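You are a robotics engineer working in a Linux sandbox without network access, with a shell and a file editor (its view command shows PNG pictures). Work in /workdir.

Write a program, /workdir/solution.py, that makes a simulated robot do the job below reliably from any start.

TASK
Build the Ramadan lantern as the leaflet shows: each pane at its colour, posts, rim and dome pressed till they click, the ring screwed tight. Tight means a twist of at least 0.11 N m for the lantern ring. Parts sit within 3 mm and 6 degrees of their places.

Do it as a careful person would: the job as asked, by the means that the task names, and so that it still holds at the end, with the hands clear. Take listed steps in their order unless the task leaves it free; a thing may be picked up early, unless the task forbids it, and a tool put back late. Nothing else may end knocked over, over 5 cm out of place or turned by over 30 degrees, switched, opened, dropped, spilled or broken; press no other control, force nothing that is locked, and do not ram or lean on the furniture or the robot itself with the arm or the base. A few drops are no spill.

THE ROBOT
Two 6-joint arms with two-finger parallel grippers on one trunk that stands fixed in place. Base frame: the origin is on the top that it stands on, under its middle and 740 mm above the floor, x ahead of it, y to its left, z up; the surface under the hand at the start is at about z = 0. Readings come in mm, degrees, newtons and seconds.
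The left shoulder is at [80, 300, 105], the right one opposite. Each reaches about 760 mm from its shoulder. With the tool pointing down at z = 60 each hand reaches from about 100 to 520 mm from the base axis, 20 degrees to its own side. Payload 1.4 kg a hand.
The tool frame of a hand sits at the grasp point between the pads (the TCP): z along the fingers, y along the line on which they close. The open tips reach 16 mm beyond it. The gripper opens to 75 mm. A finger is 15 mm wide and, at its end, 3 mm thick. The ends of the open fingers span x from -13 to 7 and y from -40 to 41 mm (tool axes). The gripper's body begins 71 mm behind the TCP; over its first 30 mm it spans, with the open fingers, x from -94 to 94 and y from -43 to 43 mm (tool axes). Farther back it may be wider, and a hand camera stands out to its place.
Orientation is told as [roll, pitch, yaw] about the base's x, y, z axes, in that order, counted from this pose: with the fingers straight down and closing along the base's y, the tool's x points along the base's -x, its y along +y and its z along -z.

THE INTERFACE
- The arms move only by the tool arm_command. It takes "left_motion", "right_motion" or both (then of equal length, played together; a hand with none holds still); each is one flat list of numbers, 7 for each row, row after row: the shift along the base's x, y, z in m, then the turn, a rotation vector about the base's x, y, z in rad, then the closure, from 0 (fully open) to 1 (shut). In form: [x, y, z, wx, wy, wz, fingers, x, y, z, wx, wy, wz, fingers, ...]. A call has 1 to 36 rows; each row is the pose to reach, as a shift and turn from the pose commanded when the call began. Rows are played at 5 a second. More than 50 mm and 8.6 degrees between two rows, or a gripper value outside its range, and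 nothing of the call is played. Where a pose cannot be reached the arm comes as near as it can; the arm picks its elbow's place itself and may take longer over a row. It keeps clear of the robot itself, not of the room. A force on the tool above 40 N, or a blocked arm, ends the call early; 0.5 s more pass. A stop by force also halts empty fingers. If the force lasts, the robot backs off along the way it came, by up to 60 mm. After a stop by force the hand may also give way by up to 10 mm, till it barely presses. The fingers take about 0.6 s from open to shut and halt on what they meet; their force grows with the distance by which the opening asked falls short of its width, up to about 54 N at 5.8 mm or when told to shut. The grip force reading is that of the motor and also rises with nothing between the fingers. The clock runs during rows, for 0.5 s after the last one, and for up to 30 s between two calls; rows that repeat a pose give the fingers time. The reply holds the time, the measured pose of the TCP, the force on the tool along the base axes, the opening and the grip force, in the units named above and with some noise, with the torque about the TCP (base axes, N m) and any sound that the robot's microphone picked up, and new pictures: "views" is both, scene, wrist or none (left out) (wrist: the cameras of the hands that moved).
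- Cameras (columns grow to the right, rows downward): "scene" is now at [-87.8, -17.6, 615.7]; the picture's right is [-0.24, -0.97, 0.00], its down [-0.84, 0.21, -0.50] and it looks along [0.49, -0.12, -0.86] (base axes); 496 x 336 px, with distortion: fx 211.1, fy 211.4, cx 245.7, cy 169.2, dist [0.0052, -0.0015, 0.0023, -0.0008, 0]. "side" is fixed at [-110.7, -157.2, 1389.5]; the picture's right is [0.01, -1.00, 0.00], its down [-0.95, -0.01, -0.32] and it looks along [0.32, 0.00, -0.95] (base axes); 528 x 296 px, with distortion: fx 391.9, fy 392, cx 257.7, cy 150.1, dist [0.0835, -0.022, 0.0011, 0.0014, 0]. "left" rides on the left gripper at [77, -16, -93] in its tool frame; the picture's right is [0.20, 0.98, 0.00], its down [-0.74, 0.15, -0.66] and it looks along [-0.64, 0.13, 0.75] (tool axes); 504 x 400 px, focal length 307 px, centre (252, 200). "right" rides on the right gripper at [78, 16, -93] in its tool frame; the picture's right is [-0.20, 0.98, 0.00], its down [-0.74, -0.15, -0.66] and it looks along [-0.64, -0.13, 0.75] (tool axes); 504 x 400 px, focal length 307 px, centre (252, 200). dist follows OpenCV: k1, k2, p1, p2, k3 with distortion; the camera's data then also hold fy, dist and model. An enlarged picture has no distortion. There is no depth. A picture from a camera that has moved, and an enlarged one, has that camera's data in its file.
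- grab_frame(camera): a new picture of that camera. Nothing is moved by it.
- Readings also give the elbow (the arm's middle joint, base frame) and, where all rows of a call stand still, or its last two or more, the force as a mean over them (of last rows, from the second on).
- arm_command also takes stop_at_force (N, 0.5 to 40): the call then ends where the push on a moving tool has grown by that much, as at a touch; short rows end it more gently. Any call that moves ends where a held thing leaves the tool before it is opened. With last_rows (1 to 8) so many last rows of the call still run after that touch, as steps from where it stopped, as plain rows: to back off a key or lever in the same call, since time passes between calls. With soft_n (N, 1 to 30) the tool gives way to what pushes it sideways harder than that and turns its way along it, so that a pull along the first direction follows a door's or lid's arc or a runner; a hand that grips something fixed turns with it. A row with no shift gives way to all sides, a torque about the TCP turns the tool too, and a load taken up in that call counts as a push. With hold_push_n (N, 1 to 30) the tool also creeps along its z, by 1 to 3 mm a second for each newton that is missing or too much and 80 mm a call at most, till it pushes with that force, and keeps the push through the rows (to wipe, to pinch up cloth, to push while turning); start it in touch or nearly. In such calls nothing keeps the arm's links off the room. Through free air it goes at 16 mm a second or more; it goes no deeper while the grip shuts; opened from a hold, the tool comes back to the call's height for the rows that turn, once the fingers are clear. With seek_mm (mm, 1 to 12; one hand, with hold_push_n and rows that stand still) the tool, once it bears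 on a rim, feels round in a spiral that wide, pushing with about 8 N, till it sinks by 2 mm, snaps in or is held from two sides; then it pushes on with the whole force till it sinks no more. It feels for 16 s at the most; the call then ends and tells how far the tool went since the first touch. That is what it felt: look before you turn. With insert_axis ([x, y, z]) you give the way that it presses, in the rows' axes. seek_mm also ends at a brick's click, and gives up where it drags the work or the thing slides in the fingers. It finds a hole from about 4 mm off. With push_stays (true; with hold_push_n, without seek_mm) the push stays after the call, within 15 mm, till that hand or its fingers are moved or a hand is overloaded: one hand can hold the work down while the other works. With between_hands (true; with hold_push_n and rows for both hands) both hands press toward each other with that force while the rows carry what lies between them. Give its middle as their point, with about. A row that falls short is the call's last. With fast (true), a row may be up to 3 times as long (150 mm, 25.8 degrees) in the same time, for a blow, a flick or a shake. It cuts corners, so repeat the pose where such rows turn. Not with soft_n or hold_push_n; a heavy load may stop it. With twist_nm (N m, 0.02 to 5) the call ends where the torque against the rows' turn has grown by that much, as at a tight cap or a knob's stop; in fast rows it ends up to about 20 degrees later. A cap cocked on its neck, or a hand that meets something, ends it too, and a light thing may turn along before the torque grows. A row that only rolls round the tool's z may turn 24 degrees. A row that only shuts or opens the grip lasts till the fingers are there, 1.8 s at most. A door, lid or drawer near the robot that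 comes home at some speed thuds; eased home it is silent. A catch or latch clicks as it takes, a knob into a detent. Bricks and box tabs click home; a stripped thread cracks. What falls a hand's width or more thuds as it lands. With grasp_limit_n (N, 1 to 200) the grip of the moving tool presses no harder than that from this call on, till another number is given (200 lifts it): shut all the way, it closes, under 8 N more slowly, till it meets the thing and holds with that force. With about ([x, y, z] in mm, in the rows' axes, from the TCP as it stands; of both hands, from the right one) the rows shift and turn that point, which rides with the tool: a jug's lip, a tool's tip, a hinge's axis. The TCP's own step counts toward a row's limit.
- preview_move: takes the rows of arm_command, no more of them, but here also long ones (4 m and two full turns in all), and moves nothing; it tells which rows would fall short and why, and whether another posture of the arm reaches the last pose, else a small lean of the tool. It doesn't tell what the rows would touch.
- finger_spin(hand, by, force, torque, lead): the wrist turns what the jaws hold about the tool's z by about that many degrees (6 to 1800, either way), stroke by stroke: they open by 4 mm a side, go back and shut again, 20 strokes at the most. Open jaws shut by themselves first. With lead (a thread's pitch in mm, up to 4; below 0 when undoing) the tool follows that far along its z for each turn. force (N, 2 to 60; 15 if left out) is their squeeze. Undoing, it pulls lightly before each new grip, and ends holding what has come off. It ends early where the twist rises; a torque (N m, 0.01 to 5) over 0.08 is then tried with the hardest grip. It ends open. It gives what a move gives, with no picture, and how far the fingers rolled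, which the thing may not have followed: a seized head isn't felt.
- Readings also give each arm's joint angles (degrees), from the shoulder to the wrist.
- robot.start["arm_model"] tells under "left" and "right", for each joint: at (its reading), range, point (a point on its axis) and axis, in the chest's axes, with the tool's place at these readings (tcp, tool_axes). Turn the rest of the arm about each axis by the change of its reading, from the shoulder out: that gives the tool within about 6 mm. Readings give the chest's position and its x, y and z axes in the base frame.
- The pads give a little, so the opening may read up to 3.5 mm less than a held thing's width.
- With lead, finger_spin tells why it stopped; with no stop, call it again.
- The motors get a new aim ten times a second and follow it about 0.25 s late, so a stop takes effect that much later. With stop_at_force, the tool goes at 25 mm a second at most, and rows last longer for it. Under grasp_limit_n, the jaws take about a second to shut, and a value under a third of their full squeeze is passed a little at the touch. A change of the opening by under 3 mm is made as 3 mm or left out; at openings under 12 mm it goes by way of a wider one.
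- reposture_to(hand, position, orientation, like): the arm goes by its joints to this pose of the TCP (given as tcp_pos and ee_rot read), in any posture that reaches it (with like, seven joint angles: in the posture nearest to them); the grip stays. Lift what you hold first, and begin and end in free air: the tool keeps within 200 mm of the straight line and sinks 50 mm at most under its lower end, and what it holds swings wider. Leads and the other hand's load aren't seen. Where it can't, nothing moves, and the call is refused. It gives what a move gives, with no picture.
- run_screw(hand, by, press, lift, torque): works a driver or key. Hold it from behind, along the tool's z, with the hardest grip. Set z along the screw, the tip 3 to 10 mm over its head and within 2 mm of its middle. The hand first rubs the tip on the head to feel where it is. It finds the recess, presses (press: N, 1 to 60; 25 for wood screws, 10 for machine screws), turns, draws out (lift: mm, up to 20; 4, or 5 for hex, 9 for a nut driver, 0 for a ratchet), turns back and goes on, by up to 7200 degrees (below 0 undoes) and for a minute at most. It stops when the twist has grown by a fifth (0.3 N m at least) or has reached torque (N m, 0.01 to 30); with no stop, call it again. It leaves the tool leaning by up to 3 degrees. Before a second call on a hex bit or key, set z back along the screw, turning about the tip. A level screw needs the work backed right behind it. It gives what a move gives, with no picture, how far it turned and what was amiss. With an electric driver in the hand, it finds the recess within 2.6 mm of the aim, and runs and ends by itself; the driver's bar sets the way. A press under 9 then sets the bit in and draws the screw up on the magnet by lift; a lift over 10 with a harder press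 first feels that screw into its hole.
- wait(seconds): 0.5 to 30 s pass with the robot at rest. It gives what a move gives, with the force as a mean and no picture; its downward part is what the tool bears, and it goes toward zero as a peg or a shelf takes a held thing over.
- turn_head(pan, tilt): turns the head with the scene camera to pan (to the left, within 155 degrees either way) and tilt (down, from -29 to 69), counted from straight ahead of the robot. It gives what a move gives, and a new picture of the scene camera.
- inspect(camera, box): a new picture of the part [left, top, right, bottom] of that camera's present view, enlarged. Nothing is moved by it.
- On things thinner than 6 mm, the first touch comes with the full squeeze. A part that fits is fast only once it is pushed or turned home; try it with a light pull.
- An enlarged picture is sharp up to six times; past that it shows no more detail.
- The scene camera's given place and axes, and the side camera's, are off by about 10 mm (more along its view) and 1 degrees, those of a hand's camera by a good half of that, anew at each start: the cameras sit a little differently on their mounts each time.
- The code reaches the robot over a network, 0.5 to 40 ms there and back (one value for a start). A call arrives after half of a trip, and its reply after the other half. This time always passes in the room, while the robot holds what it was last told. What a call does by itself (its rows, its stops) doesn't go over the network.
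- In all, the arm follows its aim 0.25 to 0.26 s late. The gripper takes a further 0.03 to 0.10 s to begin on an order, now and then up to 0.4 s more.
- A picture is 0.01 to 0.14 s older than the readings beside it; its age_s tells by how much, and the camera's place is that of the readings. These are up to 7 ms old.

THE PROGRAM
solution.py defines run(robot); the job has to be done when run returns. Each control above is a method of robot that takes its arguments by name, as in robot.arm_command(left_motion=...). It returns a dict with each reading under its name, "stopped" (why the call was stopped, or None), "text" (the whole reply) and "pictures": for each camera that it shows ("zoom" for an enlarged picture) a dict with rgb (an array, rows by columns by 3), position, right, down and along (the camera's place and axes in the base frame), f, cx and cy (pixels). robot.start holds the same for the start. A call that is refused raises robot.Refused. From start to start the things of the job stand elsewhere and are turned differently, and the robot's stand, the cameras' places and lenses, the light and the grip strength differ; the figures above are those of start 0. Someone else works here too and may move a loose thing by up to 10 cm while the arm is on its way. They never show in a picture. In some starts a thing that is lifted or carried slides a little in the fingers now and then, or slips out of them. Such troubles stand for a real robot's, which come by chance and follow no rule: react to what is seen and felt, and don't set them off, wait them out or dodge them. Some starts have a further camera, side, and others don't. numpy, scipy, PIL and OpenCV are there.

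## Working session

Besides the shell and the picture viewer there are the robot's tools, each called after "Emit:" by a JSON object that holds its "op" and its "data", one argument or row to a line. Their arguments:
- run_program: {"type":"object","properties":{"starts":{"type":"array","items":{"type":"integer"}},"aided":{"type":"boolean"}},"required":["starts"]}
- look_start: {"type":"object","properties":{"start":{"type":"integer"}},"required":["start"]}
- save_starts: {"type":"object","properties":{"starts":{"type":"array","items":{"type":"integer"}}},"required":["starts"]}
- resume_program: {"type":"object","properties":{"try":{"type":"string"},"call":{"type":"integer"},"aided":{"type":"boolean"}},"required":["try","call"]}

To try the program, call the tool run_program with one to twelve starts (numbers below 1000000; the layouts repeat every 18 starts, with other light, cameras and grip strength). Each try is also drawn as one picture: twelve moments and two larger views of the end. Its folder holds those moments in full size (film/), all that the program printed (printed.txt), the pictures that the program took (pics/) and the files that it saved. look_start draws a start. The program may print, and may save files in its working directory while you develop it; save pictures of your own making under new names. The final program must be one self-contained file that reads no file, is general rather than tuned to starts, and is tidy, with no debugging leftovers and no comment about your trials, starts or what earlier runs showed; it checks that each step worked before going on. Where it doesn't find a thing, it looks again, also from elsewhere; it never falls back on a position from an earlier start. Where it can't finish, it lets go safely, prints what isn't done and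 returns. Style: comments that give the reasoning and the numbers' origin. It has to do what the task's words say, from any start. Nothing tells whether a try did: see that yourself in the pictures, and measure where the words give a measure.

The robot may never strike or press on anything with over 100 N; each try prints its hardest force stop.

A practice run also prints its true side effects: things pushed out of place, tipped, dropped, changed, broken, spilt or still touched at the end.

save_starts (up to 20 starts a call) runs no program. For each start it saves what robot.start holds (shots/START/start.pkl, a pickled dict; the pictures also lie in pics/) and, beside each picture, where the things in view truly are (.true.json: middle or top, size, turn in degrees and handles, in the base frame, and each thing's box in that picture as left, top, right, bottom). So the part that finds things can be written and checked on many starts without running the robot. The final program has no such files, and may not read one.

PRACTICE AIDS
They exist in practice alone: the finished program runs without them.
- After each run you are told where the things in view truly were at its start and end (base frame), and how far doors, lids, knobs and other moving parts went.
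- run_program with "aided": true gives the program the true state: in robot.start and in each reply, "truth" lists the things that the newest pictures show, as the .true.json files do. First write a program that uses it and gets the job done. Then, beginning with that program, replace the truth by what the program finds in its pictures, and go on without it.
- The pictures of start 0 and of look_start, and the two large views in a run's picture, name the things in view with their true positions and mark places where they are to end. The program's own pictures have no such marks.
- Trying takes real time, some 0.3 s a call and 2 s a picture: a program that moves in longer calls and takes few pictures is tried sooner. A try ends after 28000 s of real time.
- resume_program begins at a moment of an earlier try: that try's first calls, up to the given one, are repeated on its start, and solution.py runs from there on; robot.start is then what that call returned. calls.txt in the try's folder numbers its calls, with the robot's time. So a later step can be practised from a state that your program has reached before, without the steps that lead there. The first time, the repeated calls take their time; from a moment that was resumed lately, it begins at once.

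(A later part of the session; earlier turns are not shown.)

```bash
cd /workdir; cat dev/room.py dev/see.py | cut -c1-200
```

```text
# ---------------------------------------------------------------- things, and keeping clear of them

class Trouble(Exception):
    """A step has not worked."""


class Stopped(Trouble):
    """A move has ended early."""


class Thing:
    """Something in the room: its model, its pose T (None while unknown) and how unsure that is (mm)."""

    def __init__(self, name, model, T=None, slack=0.0, turns=1, rests=(np.eye(4),)):
        self.name, self.model, self.T, self.slack = name, model, T, slack
        self.alike = rz(np.arange(turns) * 360.0 / turns)       # the turns that leave its shape the same
        self.round = turns > 6
        self.home, self.clicked = None, False      # where it was first seen, and whether it has clicked in
        self.holder = self.seat = None      # the rack or the base that it stands in, and its pose there
        self.points = np.vstack([q.points for q in self.lumps])
        self.middle = (self.points.min(0) + self.points.max(0)) / 2
        self.rests = [self.resting(T) for T in rests]       # the ways that it lies on the table, the usual one first

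    @property
    def lumps(self):
        return [q for q in self.model if q.normal is None]

    @property
    def radius(self):
        return np.linalg.norm(apply(self.rests[0], self.points)[:, :2], axis=1).max()

    def resting(self, T):
        """Turned as in T, with its middle over the origin and its lowest point on the table."""
        points = apply(pose(T), self.points)
        return pose(T, -np.r_[(points.min(0) + points.max(0))[:2] / 2, points[:, 2].min()])

    def skin(self):
        """Points about 8 mm apart on its edges, which stand for it while it is carried."""
        ends = np.vstack([q.points[ConvexHull(q.points).simplices[:, :2]] for q in self.lumps])
        s = np.linspace(0, 1, 15)[:, None, None]
        points = (s * ends[:, 0] + (1 - s) * ends[:, 1]).reshape(-1, 3)
        return points[np.unique(np.round(points / 8), axis=0, return_index=True)[1]]

    def narrow(self, gaps, centres, radii):
        """Lower the gaps of these balls (centres 3 x n) where this thing is nearer than all before it."""
        local = self.T[:3, :3].T @ (centres - self.T[:3, 3:])
        near = np.flatnonzero(box_gap(local, self.points) - radii - self.slack < gaps)
        if len(near):
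            local = local[:, near]
            gaps[near] = np.minimum(gaps[near], np.min([q.gap(local) for q in self.lumps], 0) - radii[near] - self.slack)


def table_gaps(cell, spots, ignore=(), enough=110.0):
    """How far each of these spots of the table is from the nearest thing."""
    gaps = np.full(len(spots), enough)
    for thing in cell.obstacles():
        if thing not in ignore:
            thing.narrow(gaps, (spots + 4 * Z).T, np.zeros(len(spots)))
    return gaps


def arms_apart(arm, postures, enough=60.0):
    """For each posture, the least gap (mm) between the two arms."""
    centres, radii = arm_balls(arm.hand, postures, arm.width, arm.load())
    gaps = np.full(centres.shape[:2], enough)
    radii = np.broadcast_to(radii * 1.15 + arm.slack + 10, gaps.shape)
    others, sizes = arm.other.balls()
    cloud = np.r_[others - sizes[:, None], others + sizes[:, None]]
    near = box_gap(centres.reshape(-1, 3).T, cloud).reshape(gaps.shape) - radii < enough
    if near.any():
        gaps[near] = np.minimum((cdist(others, centres[near]) - sizes[:, None]).min(0) - radii[near], enough)
    return gaps.min(1)


def clearance(arm, postures, opening=None, ignore=(), loaded=True, alone=False, enough=45.0):
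    """For each posture, the least gap (mm) between this arm, with what it holds, and everything else."""
    centres, radii = arm_balls(arm.hand, postures, arm.width if opening is None else opening, arm.load() if loaded else None)
    count, hand = len(centres), slice(ARM_BALLS, None)
    gaps = np.full(centres.shape[:2], enough)
    # The robot itself refuses poses in which the hand folds to within about 20 mm of its own shoulder.
    for k in range(TRUNK_BALLS):
        apart = np.sqrt(np.sum((centres[:, hand] - centres[:, k, None]) ** 2, 2))
        gaps[:, hand] = np.minimum(gaps[:, hand], apart - radii[hand] - radii[k] - 15)
    radii = radii * 1.15 + arm.slack        # the bigger a piece of the arm, the less exactly it is known
    gaps[:, hand] = np.minimum(gaps[:, hand], centres[:, hand, 2] - radii[hand] - arm.cell.floor)
    gaps, centres, radii = gaps.ravel(), centres.reshape(-1, 3).T.copy(), np.tile(radii, count)
    for thing in arm.cell.obstacles():
        if thing not in ignore:
            thing.narrow(gaps, centres, radii)
    return np.minimum(gaps.reshape(count, -1).min(1), enough if alone else arms_apart(arm, postures))


def stride(hand, postures):
    """Length of each step along these postures: that of the TCP, or of a point 300 mm from the turning axis."""
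    T = fk(hand, postures)
    cos = (np.einsum('nij,nij->n', T[1:, :3, :3], T[:-1, :3, :3]) - 1) / 2
    return np.maximum(np.linalg.norm(np.diff(T[:, :3, 3], axis=0), axis=1), 300 * np.arccos(np.clip(cos, -1, 1)))


def leg(hand, a, b, step):
    """Postures from a to b, about step mm apart, and how far along each lies."""
    length = stride(hand, np.linspace(a, b, 7)).sum()
    n = int(length / step) + 2
    return np.linspace(a, b, n), np.linspace(0, length, n)


def route(arm, goal, wanted=22.0):
    """Postures through which the arm gets to the goal, keeping the wanted gap (mm) except near its two ends.

    If the straight way in joint angles is blocked, the shortest way over a cloud of free postures is taken."""
    ends = np.array([arm.joints, goal])
    room = np.minimum(clearance(arm, ends), wanted) - 1.5

    def free(a, b):
        postures, _ = leg(arm.hand, a, b, 10.0)
        away = np.abs(postures[:, None] - ends).max(2)
        return np.all(clearance(arm, postures) > np.minimum((room + 1.2 * away).min(1), wanted))

    if free(*ends):
        return ends
    chance = np.random.default_rng(0)
    for count in (80, 240, 500):
        near = fk(arm.hand, ends[np.arange(count) % 2])
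        near[:, :3, 3] += chance.normal((-15, 0, 50), (35, 35, 40), (count, 3)) * chance.uniform(0.3, 1.5, (count, 1))
        near = ik(arm.hand, near)
        between = ends[0] + chance.uniform(0, 1, (count, 1)) * (ends[1] - ends[0]) \
            + chance.normal((0, -12, -5, -8, 0, 0), (15, 15, 15, 20, 12, 15), (count, 6))
        nodes = np.vstack([near, between])
        nodes = nodes[arm.margin(nodes) > 3]
        nodes = np.vstack([ends, nodes[clearance(arm, nodes) > wanted + 3]])
        length = cdist(nodes * [3, 3, 3, 2, 2, 1], nodes * [3, 3, 3, 2, 2, 1]) + 25
        length[0, 1] = length[1, 0] = np.inf
        known = set()
        for _ in range(300):
            total, before = dijkstra(length, indices=0, return_predecessors=True)
            if np.isinf(total[1]):
                break
            way = [1]
            while way[0]:
                way.insert(0, before[way[0]])
            for i, j in zip(way, way[1:]):
                if (i, j) not in known and not free(nodes[i], nodes[j]):
                    length[i, j] = length[j, i] = np.inf
                    break
                known.add((i, j))
            else:
                return nodes[way]
    if wanted > 8:
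        return route(arm, goal, wanted / 2)
    raise Trouble('the %s arm finds no free way' % arm.hand)


def viewpoints(arm, target, distances, count=500, turns=70.0, tilts=(0, 55)):
    """Free postures in which this hand's camera has the target in the clear upper part of its picture."""
    chance = np.random.default_rng(1)
    toward = heading(target - arm.shoulder)
    T = rz(toward + chance.uniform(-turns, turns, count)) @ ry(-chance.uniform(*tilts, count)) \
        @ rx(chance.uniform(-0.3, 0.3, count) * turns) @ DOWN
    ahead = apply(arm.mount, chance.uniform(*distances, (count, 1)) * unit((0, -0.3, 1)))
    T[:, :3, 3] = target - np.einsum('nij,nj->ni', T[:, :3, :3], ahead)
    postures = ik(arm.hand, T)
    postures = postures[arm.margin(postures) > 5]
    return postures[clearance(arm, postures) > 12] if len(postures) else postures


# ---------------------------------------------------------------- shapes

def circle(r, z, n=36, phase=0.0):
    a = np.radians(np.arange(n) * 360.0 / n + phase)
    return np.stack([r * np.cos(a), r * np.sin(a), np.full(n, float(z))], 1)


def lathe(profile, n=36):
    return np.vstack([circle(r, z, n) for r, z in profile])


def block(x, y, z):
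    return np.array([[a, b, c] for a in x for b in y for c in z], float)


class Piece:
    """A convex lump of one colour or, given a normal, a flat patch on a lump's surface.

    A rough piece covers what lies behind it, but its outline is not good enough to measure by."""

    def __init__(self, colour, points, normal=None, rough=False):
        self.colour, self.points, self.normal, self.rough = colour, np.asarray(points, float), normal, rough

    def placed(self, T):
        normal = None if self.normal is None else T[:3, :3] @ self.normal
        return Piece(self.colour, apply(T, self.points), normal, self.rough)

    def faces(self):
        return np.unique(ConvexHull(self.points).equations.round(5), axis=0)

    def hides(self, eye, points, grow):
        """Whether the lump, grown by so many mm, lies between the eye and each of the points."""
        height = self.faces[:, :3] @ eye + self.faces[:, 3] - grow
        rate = (points - eye) @ self.faces[:, :3].T
        t = -height / np.where(rate == 0, 1e-9, rate)
        enter = np.where(rate < 0, t, 0).max(1)
        return enter < np.minimum(np.where(rate >= 0, t, 1).min(1), 1)

    def gap(self, points):
        """How far the points (3 x n) are from the lump at least."""
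        return np.maximum((self.faces[:, :3] @ points + self.faces[:, 3:]).max(0), box_gap(points, self.points))


def box_gap(points, cloud):
    beyond = np.maximum(cloud.min(0)[:, None] - points, points - cloud.max(0)[:, None])
    return np.sqrt(np.sum(np.maximum(beyond, 0) ** 2, 0)) + np.minimum(beyond.max(0), 0)


def hidden(eye, points, blockers, grow=1.0):
    """Which of the points this eye cannot see for the blockers, a list of (pieces, pose)."""
    out = np.zeros(len(points), bool)
    for pieces, T in blockers:
        back = inv(T)
        origin, local = apply(back, eye), apply(back, points)
        for q in pieces:
            if q.normal is None:
                out |= q.hides(origin, local, grow)
    return out


# ---------------------------------------------------------------- pictures

def pale(u, v):
    return ramp(-np.abs(u - 0.08), -0.26, -0.17) * ramp(-np.abs(v - 0.1), -0.36, -0.25)


# How much a pixel looks like each material, from u = ln(R/G), v = ln(G/B) and l = ln(brightness), all
# counted from the table's own grey. Brass has u 0.3 and v 0.9, wood 0.3 and 0.45; wax and the walls
# are only 0.2 warmer (u + v) than the table, and the leaflet's paper 0.12.
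MATERIALS = {
    'gold': lambda u, v, l: ramp(v + 0.4 * u, 0.38, 0.78) * ramp(u, -0.35, -0.1) * ramp(v - u, -0.5, -0.1),
    'brass': lambda u, v, l: ramp(v - 0.5 * u, 0.3, 0.55) * ramp(u, -0.35, -0.1),
    'wood': lambda u, v, l: ramp(u + v, 0.25, 0.6) * ramp(u, 0.05, 0.15) * ramp(-np.abs(v - u - 0.15), -0.6, -0.3),
    'red': lambda u, v, l: ramp(u - 0.6 * v, 0.04, 0.55),
    'green': lambda u, v, l: ramp(-u, -0.04, 0.35) * ramp(v, 0.0, 0.2),
    'blue': lambda u, v, l: ramp(-v - 0.4 * u, -0.03, 0.5),
    'teal': lambda u, v, l: ramp(-u, 0.0, 0.3) * ramp(v, -0.5, -0.3) * ramp(-v, -0.5, -0.3),
    'wax': lambda u, v, l: ramp(u + v, -0.03, 0.2) * pale(u, v) * ramp(l, -1.1, -0.7),
    'white': lambda u, v, l: ramp(l, -0.3, 0.7) * pale(u, v),
    'paper': lambda u, v, l: ramp(u + v, 0.03, 0.1) * ramp(-u - v, -0.21, -0.14),
    'wall': lambda u, v, l: ramp(u + v, 0.13, 0.19) * ramp(-u - v, -0.5, -0.4),
    'table': lambda u, v, l: ramp(-np.abs(u + v - 0.02), -0.15, -0.09) * pale(u, v),
    'glass': lambda u, v, l: np.max([MATERIALS[colour](u, v, l) for colour in ('red', 'green', 'blue')], 0),
    'gap': lambda u, v, l: 1 - MATERIALS['gold'](u, v, l),
    'bore': lambda u, v, l: ramp(-l, 0.3, 2.5),
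    'dark': lambda u, v, l: ramp(-l, -0.1, 1.1) * ramp(-np.abs(u) - np.abs(v), -0.8, -0.5),
}
TABLE_SPOTS = block(np.arange(80, 420, 10), np.arange(-400, 400, 10), (0,))


class View:
    """One picture with its camera; T is that camera's pose, and the arms in it are its blockers."""

    def __init__(self, pic, T, blockers=(), grey=(0.04, 0.05, 4.9)):
        self.place(T)
        self.blockers = list(blockers)
        self.f, self.c = float(pic['f']), np.array([pic['cx'], pic['cy']], float)
        self.rgb = cv2.GaussianBlur(np.asarray(pic['rgb'], np.float32), (0, 0), 0.8)
        self.h, self.w = self.rgb.shape[:2]
        logs = np.log(self.rgb + 3.0)
        uvl = np.dstack([logs[..., 0] - logs[..., 1], logs[..., 1] - logs[..., 2], logs.mean(2)])
        spots = self.project(TABLE_SPOTS)
        spots = spots[self.inside(spots)]
        seen = sample(uvl, spots) if len(spots) else np.zeros((0, 3))
        seen = seen[(np.abs(seen[:, :2] - 0.05).max(1) < 0.17) & (seen[:, 2] > 4.35)]
        self.grey = np.median(seen, 0) if len(seen) > 40 else np.array(grey)
        self.uvl = (uvl - self.grey).astype(np.float16)
        self.maps = {}

    def place(self, T):
        self.T, self.o, self.R = T, T[:3, 3], T[:3, :3]

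    def map(self, colour):
        if colour not in self.maps:
            self.maps[colour] = MATERIALS[colour.split()[0]](*np.moveaxis(self.uvl.astype(np.float32), 2, 0)).astype(np.float32)
        return self.maps[colour]

    def project(self, P):
        d = (np.asarray(P, float) - self.o) @ self.R
        return self.c + self.f * d[..., :2] / np.maximum(d[..., 2:], 1.0)

    def depth(self, P):
        return (np.asarray(P, float) - self.o) @ self.R[:, 2]

    def inside(self, uv, border=2):
        return (uv[..., 0] > border) & (uv[..., 0] < self.w - 1 - border) & \
               (uv[..., 1] > border) & (uv[..., 1] < self.h - 1 - border)

    def mask(self, clouds, grow=0):
        """Where the convex hulls of these point clouds lie in the picture."""
        m = np.zeros((self.h, self.w), np.uint8)
        for P in clouds:
            P = P[self.depth(P) > 5]
            if len(P) > 2:
                hull = cv2.convexHull(np.clip(self.project(P), -2e4, 2e4).astype(np.float32))
                cv2.fillConvexPoly(m, np.round(hull * 8).astype(np.int32), 1, shift=3)
        if grow >= 1:
            k = 2 * int(grow) + 1
            m = cv2.dilate(m, cv2.getStructuringElement(cv2.MORPH_ELLIPSE, (k, k)))
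        return m


def sample(image, uv):
    flat = np.asarray(uv, np.float32).reshape(-1, 2)
    grid = np.resize(flat, (len(flat) // 512 + 1, 512, 2))     # remap takes no side over 32767
    out = cv2.remap(image, grid[..., 0], grid[..., 1], cv2.INTER_LINEAR, borderMode=cv2.BORDER_REPLICATE)
    return out.reshape((-1,) + image.shape[2:])[:len(flat)].reshape(np.shape(uv)[:-1] + image.shape[2:])


def outline(view, model, T, blockers=(), spacing=5.0):
    """Points (in the part's frame) on the borders of the model's colours as this view sees them.

    Returns the points, their outward normals in the picture and their colours."""
    eye = apply(inv(T), view.o)
    pieces = [q for q in model if q.normal is None or q.normal @ unit(eye - q.points.mean(0)) > 0.1]
    world = [apply(T, q.points) for q in pieces]
    # Where the model borders on its own colour, there is no edge to be seen.
    around = list(zip(pieces, world)) + [(q, apply(B, q.points)) for lumps, B in blockers for q in lumps]
    own = {c: view.mask([P for q, P in around if q.colour == c]) for c in {q.colour for q in pieces}}
    patches = view.mask([P for q, P in zip(pieces, world) if q.normal is not None], 3)
    points, normals, colours = [np.zeros((0, 3))], [np.zeros((0, 2))], []
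    for q, P in zip(pieces, world):
        depth = view.depth(P)
        if q.rough or depth.min() < 8:
            continue
        uv = view.project(P)
        ring = cv2.convexHull(uv.astype(np.float32), returnPoints=False).ravel()
        nxt = np.roll(ring, -1)
        side = uv[nxt] - uv[ring]
        length = np.maximum(np.linalg.norm(side, axis=1), 1e-9)
        ends = np.cumsum(length)
        step = np.clip(ends[-1] / 24, 2.0, max(spacing, ends[-1] / 2000))
        s = np.arange(step / 2, ends[-1], step)
        k = np.searchsorted(ends, s)
        a = 1 - (ends[k] - s) / length[k]
        i, j = ring[k], nxt[k]
        b = (a * depth[i] / (a * depth[i] + (1 - a) * depth[j]))[:, None]
        at = uv[i] + a[:, None] * side[k]
        n = np.stack([side[k, 1], -side[k, 0]], 1) / length[k, None]
        n *= np.sign(np.sum(n * (at - uv.mean(0)), 1))[:, None]
        keep = view.inside(at, 5)
        at, n, spots = at[keep], n[keep], ((1 - b) * q.points[i] + b * q.points[j])[keep]
        px, out = np.round(at).astype(int), np.round(at + 2.5 * n).astype(int)
        keep = own[q.colour][out[:, 1], out[:, 0]] == 0
        if q.normal is None:
            keep &= patches[px[:, 1], px[:, 0]] == 0
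        points.append(spots[keep])
        normals.append(n[keep])
        colours += [q.colour] * int(keep.sum())
    points = np.vstack(points)
    keep = ~hidden(view.o, apply(T, points[:, :3]), view.blockers + list(blockers))
    keep &= ~hidden(eye, points[:, :3], [(model, np.eye(4))], -0.6)
    return points[keep], np.vstack(normals)[keep], np.array(colours, object)[keep]


def find_edges(view, uv, n, colours, reach):
    """Along each normal, how far off the material really ends (px), and how clearly (0 to 1)."""
    reach = int(math.ceil(reach))
    s = np.arange(-reach - 3, reach + 4)
    along = np.stack([-n[:, 1], n[:, 0]], 1)
    grid = uv[:, None, None] + s[None, :, None, None] * n[:, None, None] \
        + np.array([-1.5, 0, 1.5])[None, None, :, None] * along[:, None, None]
    m = np.zeros(grid.shape[:2], np.float32)
    for c in set(colours):
        m[colours == c] = sample(view.map(c), grid[colours == c]).mean(2)

    def sides(a):
        return (a[:, :-6] + a[:, 1:-5] + a[:, 2:-4]) / 3, (a[:, 4:-2] + a[:, 5:-1] + a[:, 6:]) / 3

    # A flat face is evenly lit, so its outer edge, or that of a bore in it, is where the shade departs from its own.
    logs = np.log(sample(view.rgb, grid).mean(2) + 3.0)
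    face, bore = np.array([c.endswith('face') for c in colours], bool), colours == 'bore'

    def departure(rows, end):
        return ramp(np.linalg.norm(logs[rows] - logs[rows, end].mean(1, keepdims=True), axis=2), 0.08, 0.3)

    m[face] = ramp(m[face, :3].mean(1, keepdims=True), 0, 0.5) * (1 - departure(face, slice(3)))
    m[bore] = departure(bore, slice(-3, None))
    # Before a ground of its own colour, a part shows only by a change of shade; that counts for less.
    inner, outer = sides(m)
    shade = np.linalg.norm(np.subtract(*sides(logs)), axis=2)
    step = np.maximum(inner - outer, 0.3 * np.minimum(inner, outer) * ramp(shade, 0.05, 0.45))
    step[~view.inside(grid[:, 3:-3, 1], 3)] = 0
    best = np.argmax(step * (1 - 0.4 * (s[3:-3] / reach) ** 2), 1)
    clear = step[np.arange(len(uv)), best]
    off = s[3:-3][best].astype(float)
    # The fine place comes from the plain colours, where blur is symmetric.
    t = np.arange(-4, 4.5, 0.5)
    for _ in range(2):
        rgb = sample(view.rgb, uv[:, None] + (off[:, None] + t)[..., None] * n[:, None])
        a, b = rgb[:, :3].mean(1), rgb[:, -3:].mean(1)
        share = np.einsum('ijk,ik->ij', rgb[:, 3:-3] - b[:, None], a - b) / (np.sum((a - b) ** 2, 1)[:, None] + 1e-3)
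        off += np.clip(0.5 * (np.clip(share, 0, 1) - 0.5).sum(1), -1.0, 1.0)
    return off, clear


def best_shift(view, uv, n, colours, radius, blur):
    """The shift of the whole outline (px) at which most of it lies on its material's border."""
    step = max(1.0, blur / 1.5, radius / 30)
    g = np.arange(-radius, radius + step, step)
    shifts = np.stack(np.meshgrid(g, g), -1).reshape(-1, 2)
    score = np.zeros(len(shifts))
    every = max(1, len(uv) // 150)
    uv, n, colours = uv[::every], n[::every], colours[::every]
    for c in set(colours):
        m = cv2.GaussianBlur(view.map(c), (0, 0), blur / 1.5)
        at, d = uv[colours == c][:, None] + shifts, blur * n[colours == c][:, None]
        score += np.clip(sample(m, at - d) - sample(m, at + d), 0, 1).sum(0)
    score *= 1 - 0.25 * np.sum(shifts ** 2, 1) / radius ** 2
    return shifts[np.argmax(score)]


class Body:
    """A model whose pose T is to be fitted to pictures.

    shift (mm) and tilt (degrees) tell how far the guess may be off, along and about the axes of frame. After the
    fit, shown tells how many of its outline points were in sight, count and share how many of them lie on true
    edges, and cov how sure the pose is."""

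    def __init__(self, model, guess, shift, tilt, frame=None, blockers=()):
        self.model, self.guess, self.blockers = model, guess, blockers
        self.frame = guess if frame is None else frame
        self.sigma = np.concatenate([np.broadcast_to(shift, 3), np.radians(np.broadcast_to(tilt, 3))])
        self.middle = np.vstack([q.points for q in model]).mean(0)
        self.x, self.shown, self.count, self.share, self.cov = np.zeros(6), 0, 0, 0.0, None

    @property
    def motion(self):
        return self.frame @ pose(turn(self.x[3:]), self.x[:3]) @ inv(self.frame)

    @property
    def T(self):
        return small(sixes(self.motion @ self.guess))       # this keeps rounding from skewing the axes

    def rates(self, points, directions):
        """How far each of the six freedoms carries these points along these directions."""
        d = directions @ self.frame[:3, :3]
        return np.c_[d, np.cross(apply(inv(self.frame), points) - self.x[:3], d)]

    def good(self, share=0.5, count=25):
        return self.share >= share and self.count >= count


def adjust(bodies, edges, width):
    """Least squares for the bodies' poses, in which edges much more than width mm off lose their say."""
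    sigma = np.concatenate([b.sigma for b in bodies])
    for _ in range(4):
        H, g = np.diag(sigma ** -2.0), -np.concatenate([b.x for b in bodies]) / sigma ** 2
        for view, body, carrier, spots, n, target, weight in edges:
            eye = view.T if carrier is None else carrier.motion @ view.T
            P = apply(body.T, spots)
            d = apply(inv(eye), P)
            r = np.sum((target - view.c - view.f * d[:, :2] / d[:, 2:]) * n, 1)
            k = view.f / d[:, 2]
            dP = k[:, None] * np.c_[n, -np.sum(n * d[:, :2], 1) / d[:, 2]] @ eye[:3, :3].T
            J = np.hstack([b.rates(P, dP) * ((b is body) - (b is carrier)) for b in bodies])
            # Neighbouring points share their errors, so each counts as if it were good to 1.5 px only,
            # or to 0.4 mm where that is more: the models are no better.
            w = weight / (1 + (r / np.maximum(0.6, width * k)) ** 2) ** 2 / np.maximum(1.5, 0.4 * k) ** 2
            H, g = H + J.T @ (J * w[:, None]), g + J.T @ (w * r)
        cov = np.linalg.inv(H)
        for i, (b, dx) in enumerate(zip(bodies, (cov @ g).reshape(-1, 6))):
            b.x = np.r_[b.x[:3] + dx[:3], Rot.from_matrix(turn(dx[3:]) @ turn(b.x[3:])).as_rotvec()]
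            b.cov = cov[6 * i:6 * i + 6, 6 * i:6 * i + 6]


def fit_together(sights, search=0.0, reach=3.0):
    """Move bodies until their outlines lie on the edges in the views.

    Each sight is a view, a body seen in it, and None or another body that carries the view's camera along.
    search (mm) is how far to look for a body as a whole, reach (mm) how far for each edge."""
    bodies = list(dict.fromkeys(body for _, body, _ in sights))
    for part in (None,) * (search > 0) + (1.0, 1.0, 0.6, 0.35, 0.2, 0.0):
        edges, hits = [], {body: [] for body in bodies}
        for view, body, carrier in sights:
            T = body.T if carrier is None else inv(carrier.motion) @ body.T
            spots, n, colours = outline(view, body.model, T, body.blockers)
            if len(spots) < 6:
                continue
            uv = view.project(apply(T, spots))
            k = view.f / max(view.depth(apply(T, body.middle)), 60.0)
            if part is None:
                move = best_shift(view, uv, n, colours, search * k, max(1.5, 0.6 * reach * k))
                edges.append((view, body, carrier, spots, n, uv + move, 0.2))
            else:
                off, clear = find_edges(view, uv, n, colours, max(3.0, reach * part * k))
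                edges.append((view, body, carrier, spots, n, uv + off[:, None] * n, ramp(clear, 0.1, 0.35)))
                hits[body] += list((clear > 0.17) & (np.abs(off) < max(1.2, 0.4 * k)))
        adjust(bodies, edges, 1e3 if part is None else max(0.7 * reach * part, 0.25))
    for body in bodies:
        body.shown, body.count = len(hits[body]), int(np.sum(hits[body]))
        body.share = body.count / max(body.shown, 1)


def fit(views, model, guess, shift=10.0, tilt=3.0, search=0.0, frame=None, blockers=(), reach=3.0):
    body = Body(model, guess, shift, tilt, frame, blockers)
    fit_together([(view, body, None) for view in views], search, reach)
    return body
```

```bash
cd /workdir; cat tmp/f.sh tmp/tr.py tmp/m.py; for s in 36 37 39 40 41 42 43 45 46 49 51 53; do echo "== $s"; grep -E "TROUBLE|SKIPPED|GAVE|BUILT" runs/039_start$s/log.txt | cut -c1-110; done | head -120
```

```text
#!/bin/bash
# f.sh run_start from-pattern count [exclude]
grep -v "^c[0-9]*    #" /workdir/runs/$1/log.txt | awk "/$2/{f=1} f" | grep -v "${4:-see scene\|  far \| lantern \[}" | cut -c1-${W:-150} | head -$3; echo
import sys,ast
run,name,a,b=sys.argv[1],sys.argv[2],int(sys.argv[3]),int(sys.argv[4]); last=None
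for l in open(f'/workdir/runs/{run}/truth.txt'):
    c,r=l.split(' ',1)
    if a<=int(c)<=b:
        t=[(x[0],x[1],x[2]) for x in eval(r) if any(n in x[0] for n in name.split(','))]
        s=' '.join('%s %s %s'%(x[0].split()[-1],x[1],x[2]) for x in t)
        if s!=last and s: print(c,s); last=s
import sys, cv2, numpy as np
# usage: m.py out cols scale files...
out=sys.argv[1]; cols=int(sys.argv[2]); sc=float(sys.argv[3]); fs=sys.argv[4:]
ims=[cv2.imread(f) for f in fs]
ims=[cv2.resize(i,None,fx=sc,fy=sc,interpolation=cv2.INTER_CUBIC if sc>1 else cv2.INTER_AREA) for i in ims]
H=max(i.shape[0] for i in ims); W=max(i.shape[1] for i in ims)
rows=(len(ims)+cols-1)//cols
M=np.zeros((rows*H,cols*W,3),np.uint8)
for k,(i,f) in enumerate(zip(ims,fs)):
    cv2.putText(i,f.split('/')[-1][:-4],(3,14),0,0.45,(0,255,255),1)
    M[k//cols*H:k//cols*H+i.shape[0],k%cols*W:k%cols*W+i.shape[1]]=i
cv2.imwrite(out,M)
== 36
c274 TROUBLE green pane the green pane finds no way into its place pecks:1706 < set_pane:2008 < set_part:2240 
c345 TROUBLE green pane the green pane finds no way into its place pecks:1706 < set_pane:2008 < set_part:2240 
c410 TROUBLE green pane the green pane finds no way into its place pecks:1706 < set_pane:2008 < set_part:2240 
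c480 TROUBLE green pane the green pane finds no way into its place pecks:1706 < set_pane:2008 < set_part:2240 
c547 TROUBLE green pane the green pane finds no way into its place pecks:1706 < set_pane:2008 < set_part:2240 
c547 SKIPPED green pane 
c592 TROUBLE pane rack no hand can take the red pane pull_rack:1921 < guarded:2343 
c594 TROUBLE pane rack no hand can take the red pane pull_rack:1921 < guarded:2343 
c594 TROUBLE red pane no success with the pane rack in 2 tries persist:1818 < persist:2349 < make_room:1937 < 
c1259 BUILT 
== 37
c159 TROUBLE candle the candle is not seen in its place leave:1752 < set_candle:1997 < set_part:2240 < guarded
c200 TROUBLE candle the candle is not seen in its place leave:1752 < set_candle:1997 < set_part:2240 < guarded
c237 TROUBLE candle the candle is not seen in its place leave:1752 < set_candle:1997 < set_part:2240 < guarded
c273 TROUBLE candle the candle is not seen in its place leave:1752 < set_candle:1997 < set_part:2240 < guarded
c308 TROUBLE candle the candle is not seen in its place leave:1752 < set_candle:1997 < set_part:2240 < guarded
c308 SKIPPED candle 
c820 TROUBLE rim the rim finds no way into its place pecks:1706 < <genexpr>:2027 < set_rim:2027 < set_part:224
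c886 TROUBLE rim the rim finds no way into its place pecks:1706 < <genexpr>:2027 < set_rim:2027 < set_part:224
c971 TROUBLE rim the rim finds no way into its place pecks:1706 < <genexpr>:2027 < set_rim:2027 < set_part:224
c1002 TROUBLE rim the right arm fell short: stopped in row 4 (right hand): the arm was blocked; the commanded 
c1025 TROUBLE rim the right arm fell short: stopped in row 4 (right hand): the force on the tool passed its li
c1025 GAVE UP no success with the rim in 5 tries 
== 39
c91 TROUBLE candle the candle is not where it was grab:1538 < fetch:1984 < set_candle:1994 < set_part:2240 < g
c114 TROUBLE candle the candle is not where it was take:1490 < grab:1542 < fetch:1984 < set_candle:1994 < set_
c126 TROUBLE candle the candle is not where it was take:1490 < grab:1542 < fetch:1984 < set_candle:1994 < set_
c138 TROUBLE candle the candle is not where it was take:1490 < grab:1542 < fetch:1984 < set_candle:1994 < set_
c150 TROUBLE candle the candle is not where it was take:1490 < grab:1542 < fetch:1984 < set_candle:1994 < set_
c150 SKIPPED candle 
c507 TROUBLE post the post finds no way into its place pecks:1706 < <genexpr>:2019 < set_post:2019 < set_part:
c597 TROUBLE post the post finds no way into its place pecks:1706 < <genexpr>:2019 < set_post:2019 < set_part:
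c625 TROUBLE post the left arm fell short: stopped in row 5 (left hand): the arm was blocked (hand on somethin
c705 TROUBLE post the post finds no way into its place pecks:1706 < <genexpr>:2019 < set_post:2019 < set_part:
c733 TROUBLE post the left arm fell short: out of reach follow:925 < line:968 < press:1718 < <genexpr>:2019 < 
c733 GAVE UP no success with the post in 5 tries 
== 40
c135 TROUBLE candle the candle is not where it was grab:1538 < fetch:1984 < set_candle:1994 < set_part:2240 < 
c241 TROUBLE candle the candle finds no way into its place pecks:1706 < <genexpr>:1996 < set_candle:1996 < set
c304 TROUBLE candle the candle finds no way into its place pecks:1706 < <genexpr>:1996 < set_candle:1996 < set
c368 TROUBLE candle the candle finds no way into its place pecks:1706 < <genexpr>:1996 < set_candle:1996 < set
c423 TROUBLE candle the candle finds no way into its place pecks:1706 < <genexpr>:1996 < set_candle:1996 < set
c423 SKIPPED candle 
c506 TROUBLE red pane the left arm fell short: stopped in row 4 (left hand): the arm was blocked; the commande
c520 TROUBLE red pane the left arm fell short: stopped in row 5 (left hand): the arm was blocked (forearm on s
c956 TROUBLE rim the rim finds no way into its place pecks:1706 < <genexpr>:2027 < set_rim:2027 < set_part:224
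c1025 TROUBLE rim the rim finds no way into its place pecks:1706 < <genexpr>:2027 < set_rim:2027 < set_part:22
c1094 TROUBLE rim the rim finds no way into its place pecks:1706 < <genexpr>:2027 < set_rim:2027 < set_part:22
c1164 TROUBLE rim the rim finds no way into its place pecks:1706 < <genexpr>:2027 < set_rim:2027 < set_part:22
c1248 TROUBLE rim the rim finds no way into its place pecks:1706 < <genexpr>:2027 < set_rim:2027 < set_part:22
c1248 GAVE UP no success with the rim in 5 tries 
== 41
c83 TROUBLE base the left arm cannot reach its goal travel:938 < park:955 < slide:1879 < set_base:1973 < guard
c102 TROUBLE base the left arm cannot reach its goal travel:938 < park:955 < slide:1879 < set_base:1973 < guar
c120 TROUBLE base the left arm cannot reach its goal travel:938 < park:955 < slide:1879 < set_base:1973 < guar
c138 TROUBLE base the left arm cannot reach its goal travel:938 < park:955 < slide:1879 < set_base:1973 < guar
c156 TROUBLE base the left arm cannot reach its goal travel:938 < park:955 < slide:1879 < set_base:1973 < guar
c156 GAVE UP no success with the base in 5 tries 
== 42
c79 TROUBLE rim the right arm fell short: out of reach follow:925 < travel:948 < put_down:1843 < shift:1861 < 
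c81 TROUBLE rim the right arm fell short: out of reach follow:925 < travel:948 < put_down:1843 < shift:1861 < 
c83 TROUBLE rim the right arm fell short: out of reach follow:925 < travel:948 < put_down:1843 < shift:1861 < 
c85 TROUBLE rim the right arm fell short: out of reach follow:925 < travel:948 < put_down:1843 < shift:1861 < 
c86 TROUBLE rim the right arm fell short: out of reach follow:925 < travel:948 < put_down:1843 < shift:1861 < 
c86 TROUBLE base no success with the rim in 5 tries persist:1818 < persist:2349 < set_base:1968 < guarded:2343
c94 TROUBLE rim the right arm fell short: out of reach follow:925 < travel:948 < put_down:1843 < shift:1861 < 
c95 TROUBLE rim the right arm fell short: out of reach follow:925 < travel:948 < put_down:1843 < shift:1861 < 
c97 TROUBLE rim the right arm fell short: out of reach follow:925 < travel:948 < put_down:1843 < shift:1861 < 
c98 TROUBLE rim the right arm fell short: out of reach follow:925 < travel:948 < put_down:1843 < shift:1861 < 
c99 TROUBLE rim the right arm fell short: out of reach follow:925 < travel:948 < put_down:1843 < shift:1861 < 
c99 TROUBLE base no success with the rim in 5 tries persist:1818 < persist:2349 < set_base:1968 < guarded:2343
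c107 TROUBLE rim the right arm fell short: out of reach follow:925 < travel:948 < put_down:1843 < shift:1861 <
c109 TROUBLE rim the right arm fell short: out of reach follow:925 < travel:948 < put_down:1843 < shift:1861 <
c110 TROUBLE rim the right arm fell short: out of reach follow:925 < travel:948 < put_down:1843 < shift:1861 <
c111 TROUBLE rim the right arm fell short: out of reach follow:925 < travel:948 < put_down:1843 < shift:1861 <
c112 TROUBLE rim the right arm fell short: out of reach follow:925 < travel:948 < put_down:1843 < shift:1861 <
c112 TROUBLE base no success with the rim in 5 tries persist:1818 < persist:2349 < set_base:1968 < guarded:234
c120 TROUBLE rim the right arm fell short: out of reach follow:925 < travel:948 < put_down:1843 < shift:1861 <
c122 TROUBLE rim the right arm fell short: out of reach follow:925 < travel:948 < put_down:1843 < shift:1861 <
c124 TROUBLE rim the right arm fell short: out of reach follow:925 < travel:948 < put_down:1843 < shift:1861 <
c126 TROUBLE rim the right arm fell short: out of reach follow:925 < travel:948 < put_down:1843 < shift:1861 <
c128 TROUBLE rim the right arm fell short: out of reach follow:925 < travel:948 < put_down:1843 < shift:1861 <
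c128 TROUBLE base no success with the rim in 5 tries persist:1818 < persist:2349 < set_base:1968 < guarded:234
c137 TROUBLE rim the right arm fell short: out of reach follow:925 < travel:948 < put_down:1843 < shift:1861 <
c138 TROUBLE rim the right arm fell short: out of reach follow:925 < travel:948 < put_down:1843 < shift:1861 <
c140 TROUBLE rim the right arm fell short: out of reach follow:925 < travel:948 < put_down:1843 < shift:1861 <
c141 TROUBLE rim the right arm fell short: out of reach follow:925 < travel:948 < put_down:1843 < shift:1861 <
c142 TROUBLE rim the right arm fell short: out of reach follow:925 < travel:948 < put_down:1843 < shift:1861 <
c142 TROUBLE base no success with the rim in 5 tries persist:1818 < persist:2349 < set_base:1968 < guarded:234
c142 GAVE UP no success with the base in 5 tries 
== 43
c234 TROUBLE blue pane the left arm fell short: stopped in row 4 (left hand): the arm was blocked; the command
c582 TROUBLE post rack no hand can drag the post rack slide:1875 < pull_rack:1926 < guarded:2343 
c584 TROUBLE post rack no hand can drag the post rack slide:1875 < pull_rack:1926 < guarded:2343 
c584 TROUBLE post no success with the post rack in 2 tries persist:1818 < persist:2349 < make_room:1937 < fetc
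c761 TROUBLE crown the crown finds no way into its place pecks:1706 < <genexpr>:2041 < set_crown:2041 < set_pa
c816 TROUBLE crown the crown finds no way into its place pecks:1706 < <genexpr>:2041 < set_crown:2041 < set_pa
c866 TROUBLE ring no hand can take the ring make_room:1936 < fetch:1989 < set_ring:2056 < set_part:2240 < guar
c874 TROUBLE ring no hand can take the ring make_room:1936 < fetch:1989 < set_ring:2056 < set_part:2240 < guar
c882 TROUBLE ring no hand can take the ring make_room:1936 < fetch:1989 < set_ring:2056 < set_part:2240 < guar
c890 TROUBLE ring no hand can take the ring make_room:1936 < fetch:1989 < set_ring:2056 < set_part:2240 < guar
c898 TROUBLE ring no hand can take the ring make_room:1936 < fetch:1989 < set_ring:2056 < set_part:2240 < guar
c898 GAVE UP no success with the ring in 5 tries 
== 45
c82 TROUBLE base the left arm cannot reach its goal travel:938 < park:955 < slide:1879 < set_base:1973 < guard
c90 TROUBLE base the left arm cannot reach its goal travel:938 < park:955 < slide:1879 < set_base:1973 < guard
c98 TROUBLE base the left arm cannot reach its goal travel:938 < park:955 < slide:1879 < set_base:1973 < guard
c106 TROUBLE base the left arm cannot reach its goal travel:938 < park:955 < slide:1879 < set_base:1973 < guar
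c114 TROUBLE base the left arm cannot reach its goal travel:938 < park:955 < slide:1879 < set_base:1973 < guar
c114 GAVE UP no success with the base in 5 tries 
== 46
c133 TROUBLE candle the candle is not where it was take:1490 < grab:1542 < fetch:1984 < set_candle:1994 < set_
c157 TROUBLE candle the left arm fell short: stopped in row 26 (left hand): the arm was blocked (forearm on so
c176 TROUBLE candle the fingers missed the candle take:1506 < grab:1542 < fetch:1984 < set_candle:1994 < set_p
c207 TROUBLE candle the fingers missed the candle take:1506 < grab:1542 < fetch:1984 < set_candle:1994 < set_p
c238 TROUBLE candle the fingers missed the candle take:1506 < grab:1542 < fetch:1984 < set_candle:1994 < set_p
c238 SKIPPED candle 
c771 TROUBLE rim the rim finds no way into its place pecks:1706 < <genexpr>:2027 < set_rim:2027 < set_part:224
c839 TROUBLE rim the rim finds no way into its place pecks:1706 < <genexpr>:2027 < set_rim:2027 < set_part:224
```

```bash
cd /workdir; for s in 49 51 53; do echo "== $s"; grep -E "TROUBLE|SKIPPED|GAVE|BUILT" runs/039_start$s/log.txt | cut -c1-100; done; for s in 39 40 46 51; do echo "== $s"; grep -E "see (left|right|scene) candle" runs/039_start$s/log.txt | cut -c1-130 | head -12; done
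```

```text
== 49
c184 TROUBLE candle the candle finds no way into its place pecks:1706 < <genexpr>:1996 < set_candle:
c252 TROUBLE candle the candle finds no way into its place pecks:1706 < <genexpr>:1996 < set_candle:
c323 TROUBLE candle the candle finds no way into its place pecks:1706 < <genexpr>:1996 < set_candle:
c386 TROUBLE candle the candle finds no way into its place pecks:1706 < <genexpr>:1996 < set_candle:
c442 TROUBLE candle the candle finds no way into its place pecks:1706 < <genexpr>:1996 < set_candle:
c442 SKIPPED candle 
c692 TROUBLE post rack no hand can take the post pull_rack:1921 < guarded:2343 
c695 TROUBLE post rack no hand can take the post pull_rack:1921 < guarded:2343 
c695 TROUBLE post no success with the post rack in 2 tries persist:1818 < persist:2349 < make_room:1
c997 TROUBLE post the post finds no way into its place pecks:1706 < <genexpr>:2019 < set_post:2019 <
c1096 TROUBLE post the post finds no way into its place pecks:1706 < <genexpr>:2019 < set_post:2019 
c1123 TROUBLE post the left arm fell short: stopped in row 9 (left hand): the held thing left the to
c1157 TROUBLE post the post is nowhere to be seen locate:1351 < recover:1785 
c1186 TROUBLE post the post is nowhere to be seen locate:1351 < recover:1785 
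c1186 GAVE UP no success with the post in 5 tries 
== 51
c116 TROUBLE candle the candle is not where it was grab:1538 < fetch:1984 < set_candle:1994 < set_pa
c126 TROUBLE candle the candle is not where it was grab:1538 < fetch:1984 < set_candle:1994 < set_pa
c149 TROUBLE candle the candle is not where it was take:1490 < grab:1542 < fetch:1984 < set_candle:1
c161 TROUBLE candle the candle is not where it was take:1490 < grab:1542 < fetch:1984 < set_candle:1
c173 TROUBLE candle the candle is not where it was take:1490 < grab:1542 < fetch:1984 < set_candle:1
c173 SKIPPED candle 
c561 TROUBLE post the post finds no way into its place pecks:1706 < <genexpr>:2019 < set_post:2019 <
c645 TROUBLE post the post finds no way into its place pecks:1706 < <genexpr>:2019 < set_post:2019 <
c736 TROUBLE post the post finds no way into its place pecks:1706 < <genexpr>:2019 < set_post:2019 <
c749 TROUBLE post the post is not seen in the hand bring:1667 < set_post:2018 < set_part:2240 < guar
c761 TROUBLE post the post is not seen in the hand bring:1667 < set_post:2018 < set_part:2240 < guar
c761 GAVE UP no success with the post in 5 tries 
== 53
c154 TROUBLE candle the left arm fell short: stopped in row 4 (left hand): the arm was blocked; the 
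c236 TROUBLE candle the candle finds no way into its place pecks:1706 < <genexpr>:1996 < set_candle:
c411 TROUBLE green pane the green pane finds no way into its place pecks:1706 < set_pane:2008 < set_
c887 TROUBLE ring the right arm fell short: stopped in row 7 (right hand): the held thing left the t
c1067 BUILT 
== 39
c59 see scene candle [279.9 448.5 2.5 0.1 -0.1 53.6] [0.4 0.4 2.5 0.1 -0.1 -0.] 0.82 51 #21@59
c63 see scene candle [281.2 450.2 0.4 0.1 -0.1 53.6] [-0.25 0.02 0.36 0.05 -0.06 -0.] 0.84 52 #23@63
c85 see scene candle [281.3 450.2 0.3 0 -0 53.6] [-0.24 -0.02 0.31 0.03 -0.03 -0.] 0.85 53 #33@85
c91 see left candle [278.6 452.7 2.6 -0.1 -0.3 53.6] [0.1 3.6 2.6 -0.1 -0.3 -0.] 0.42 51 #38@91
c93 see left candle [278.4 452.3 2.8 0 -0.4 53.6] [-0.2 3.5 2.8 0 -0.4 -0.] 0.43 52 #39@93
c104 see scene candle [279.6 448 3.1 0.1 -0.1 53.6] [-0.3 0.3 3.1 0.1 -0.1 -0.] 0.84 52 #40@104
c106 see scene candle [281.3 450.3 0.3 0 -0.1 53.6] [-0.13 0.01 0.3 0.02 -0.06 -0.] 0.85 53 #42@106
c112 see left candle [275.4 451 2.3 0.1 -0.3 53.6] [-3 5.2 2.3 0.1 -0.3 0.] 0.46 56 #47@112
c114 see left candle [275.6 449.7 3.4 0.3 -0.3 38.6] [-0.65 -1.22 1.08 0.11 -0.04 -0.] 0.38 51 #48@114
c116 see left candle [274.1 448.7 2 0.4 -0.2 38.6] [-2.4 -1 -0.3 0.1 0.1 -0.] 0.49 59 #49@116
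c118 see scene candle [279.6 448.1 3 0.2 -0.1 38.6] [4 -3.9 1 -0.2 0.1 0.] 0.87 54 #51@118
c124 see left candle [275.3 449.6 1.9 0.5 -0.1 38.6] [1.47 -0.11 -0.11 0.15 0.05 -0.] 0.48 58 #56@124
== 40
c61 see scene candle [410.2 413.6 -0.8 -0.4 -0.2 40.8] [2.7 -0.3 -0.8 -0.4 -0.2 0.] 0.92 56 #23@61
c65 see scene candle [409.3 413.1 -0 -0.1 -0.1 40.8] [-0.05 0.04 -0.03 -0.12 -0.06 0.] 0.80 49 #25@65
c129 see scene candle [409.4 413.1 0 0 0 40.8] [0 0 0 0 0 -0.] 0.00 0 #46@129
c135 see left candle [391.8 409.5 0 0.6 0.1 40.8] [-15.6 8.8 0 0.6 0.1 0.] 0.45 57 #51@135
c137 see left candle [390.9 410.6 0.1 0.7 0.1 40.8] [-15.6 10.2 0.1 0.7 0.1 -0.] 0.47 61 #52@137
c139 see scene candle [403.6 413 3.4 0.4 0.3 40.8] [11.1 -6.4 3.5 -0.3 0.1 -0.] 0.73 44 #54@139
c150 see scene candle [407.1 415.7 -0.3 -0.2 -0.1 41.] [-0.89 0.38 -0.27 -0.17 -0.06 0.] 0.87 53 #55@150
c156 see left candle [392.2 409.4 0.7 0.5 0.1 41.] [-15.1 5 0.7 0.5 0.1 -0.] 0.51 66 #60@156
c158 see left candle [391.3 411.7 2.8 0.9 0.6 -4.] [-1 2.3 2 0.6 0.2 0.] 0.54 77 #61@158
c160 see left candle [392.4 410.1 3.8 0.7 0.3 -4.] [1.1 -1.52 1.03 -0.16 -0.27 0.] 0.51 98 #62@160
== 46
c61 see scene candle [518.5 202.7 -0.6 -0.1 -0.2 19.] [-1.87 -0.73 -0.64 -0.06 -0.17 0.] 0.87 26 #23@61
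c65 see scene candle [517.7 202.6 -0 0 -0 19.] [-0.06 0.12 -0.01 0.01 -0 -0.] 0.87 26 #25@65
c107 see scene candle [514.7 204.8 -0.5 -0.1 -0.1 19.] [-2.1 3.2 -0.5 -0.1 -0.1 -0.] 0.84 27 #42@107
c113 see left candle [517.6 209.6 0 0.4 -0.1 19.] [2.2 6.8 0 0.4 -0.1 -0.] 0.47 29 #47@113
c115 see left candle [501.9 210.9 -0 0.8 -0.2 19.] [-14.5 6.3 -0 0.4 -0.1 -0.] 0.55 52 #48@115
c131 see left candle [500.5 209.3 -0.1 0.8 0 19.] [-1.82 -1.15 -0.11 -0.04 0.25 -0.] 0.63 78 #53@131
c133 see left candle [504.8 210.1 -2.3 -0.7 0.7 -86.1] [-0.5 4.3 -2.1 -0.5 -0.1 -0.] 0.45 61 #54@133
c135 see left candle [503.7 209.6 -0.4 -0.5 0.4 -86.1] [-0.1 3.2 -0.3 -0.3 -0.3 -0.] 0.52 57 #55@135
c137 see scene candle [506.5 202.2 -0.4 -0.5 0.4 -86.1] [7.6 2.3 0.1 -0 0 0.] 0.19 9 #57@137
c148 see scene candle [513.8 204 0.5 -0.6 -0.1 19.3] [1.67 -0.58 0.54 -0.6 -0.1 -0.] 0.78 38 #58@148
c149 see scene candle [440.4 160.1 -8.3 -0.1 -0 17.] [-11 3.5 -8.3 -0.1 -0 -0.] 0.21 8 #59@149
c150 see scene candle [405.7 150.6 0.9 0 0 17.8] [1.24 -1.86 0.91 0.03 0 0.] 0.11 5 #60@150
== 51
c59 see scene candle [511.3 367.6 0.5 -0.1 -0.2 33.1] [-0.77 0 0.48 -0.06 -0.24 -0.] 0.92 45 #21@59
c63 see scene candle [511.7 367.9 0 0 -0.1 33.1] [0.03 0.03 0.04 0.02 -0.1 -0.] 0.92 45 #23@63
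c110 see scene candle [511.7 367.9 0 0 0 33.1] [0 0 0 0 0 0.] 0.00 0 #40@110
c116 see left candle [506.9 365 1.9 -0.2 -0.4 33.1] [-5.6 0.3 1.9 -0.2 -0.4 0.] 0.43 54 #45@116
c118 see left candle [507.1 365.6 2.1 -0.3 -0.4 33.1] [-5.1 0.6 2.1 -0.3 -0.4 0.] 0.46 58 #46@118
c120 see scene candle [507.4 366.9 2.2 -0.2 -0.4 33.1] [0.91 0.93 0.15 0.1 -0.01 -0.] 0.83 39 #48@120
c126 see left candle [504.5 366.7 2.2 -0.2 -0.6 33.1] [-1.6 2.3 0.1 0.2 -0.2 -0.] 0.42 53 #53@126
c128 see left candle [504.9 366.8 1.8 -0.2 -0.6 33.1] [-1.2 2.2 -0.2 0.1 -0.2 -0.] 0.44 55 #54@128
c139 see scene candle [508.9 367.9 0.7 -0.2 -0.3 33.3] [0.67 -0.6 0.7 -0.19 -0.32 0.] 0.91 43 #55@139
c141 see scene candle [509.3 368.3 0.1 -0 -0.1 33.3] [-0.11 0.07 0.05 -0.03 -0.07 -0.] 0.94 45 #57@141
c147 see left candle [500 367.4 3.3 0.5 0.1 33.3] [-8.4 4.4 3.3 0.5 0.1 -0.] 0.51 64 #62@147
c149 see left candle [500.8 367 3.3 -0.2 0.5 -71.7] [0.67 0.69 0.01 0.05 -0 0.] 0.36 45 #63@149
```

```bash
cd /workdir/runs; python3 ../tmp/m.py ../tmp/a.png 3 0.8 039_start39/v038.jpg 039_start39/v048.jpg 039_start40/v051.jpg 039_start40/v062.jpg 039_start46/v047.jpg 039_start46/v053.jpg 039_start46/v054.jpg 039_start51/v045.jpg 039_start51/v063.jpg; cd ..; for s in 39 40 46 51; do python3 tmp/tr.py 039_start$s candle 1 135 | head -3; done
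```

```text
1 candle [284.0, 441.0, 29.0] 124.0
1 candle [408.0, 395.0, 29.0] -99.0
1 candle [515.0, 198.0, 29.0] 5.0
1 candle [509.0, 359.0, 29.0] 2.0
```

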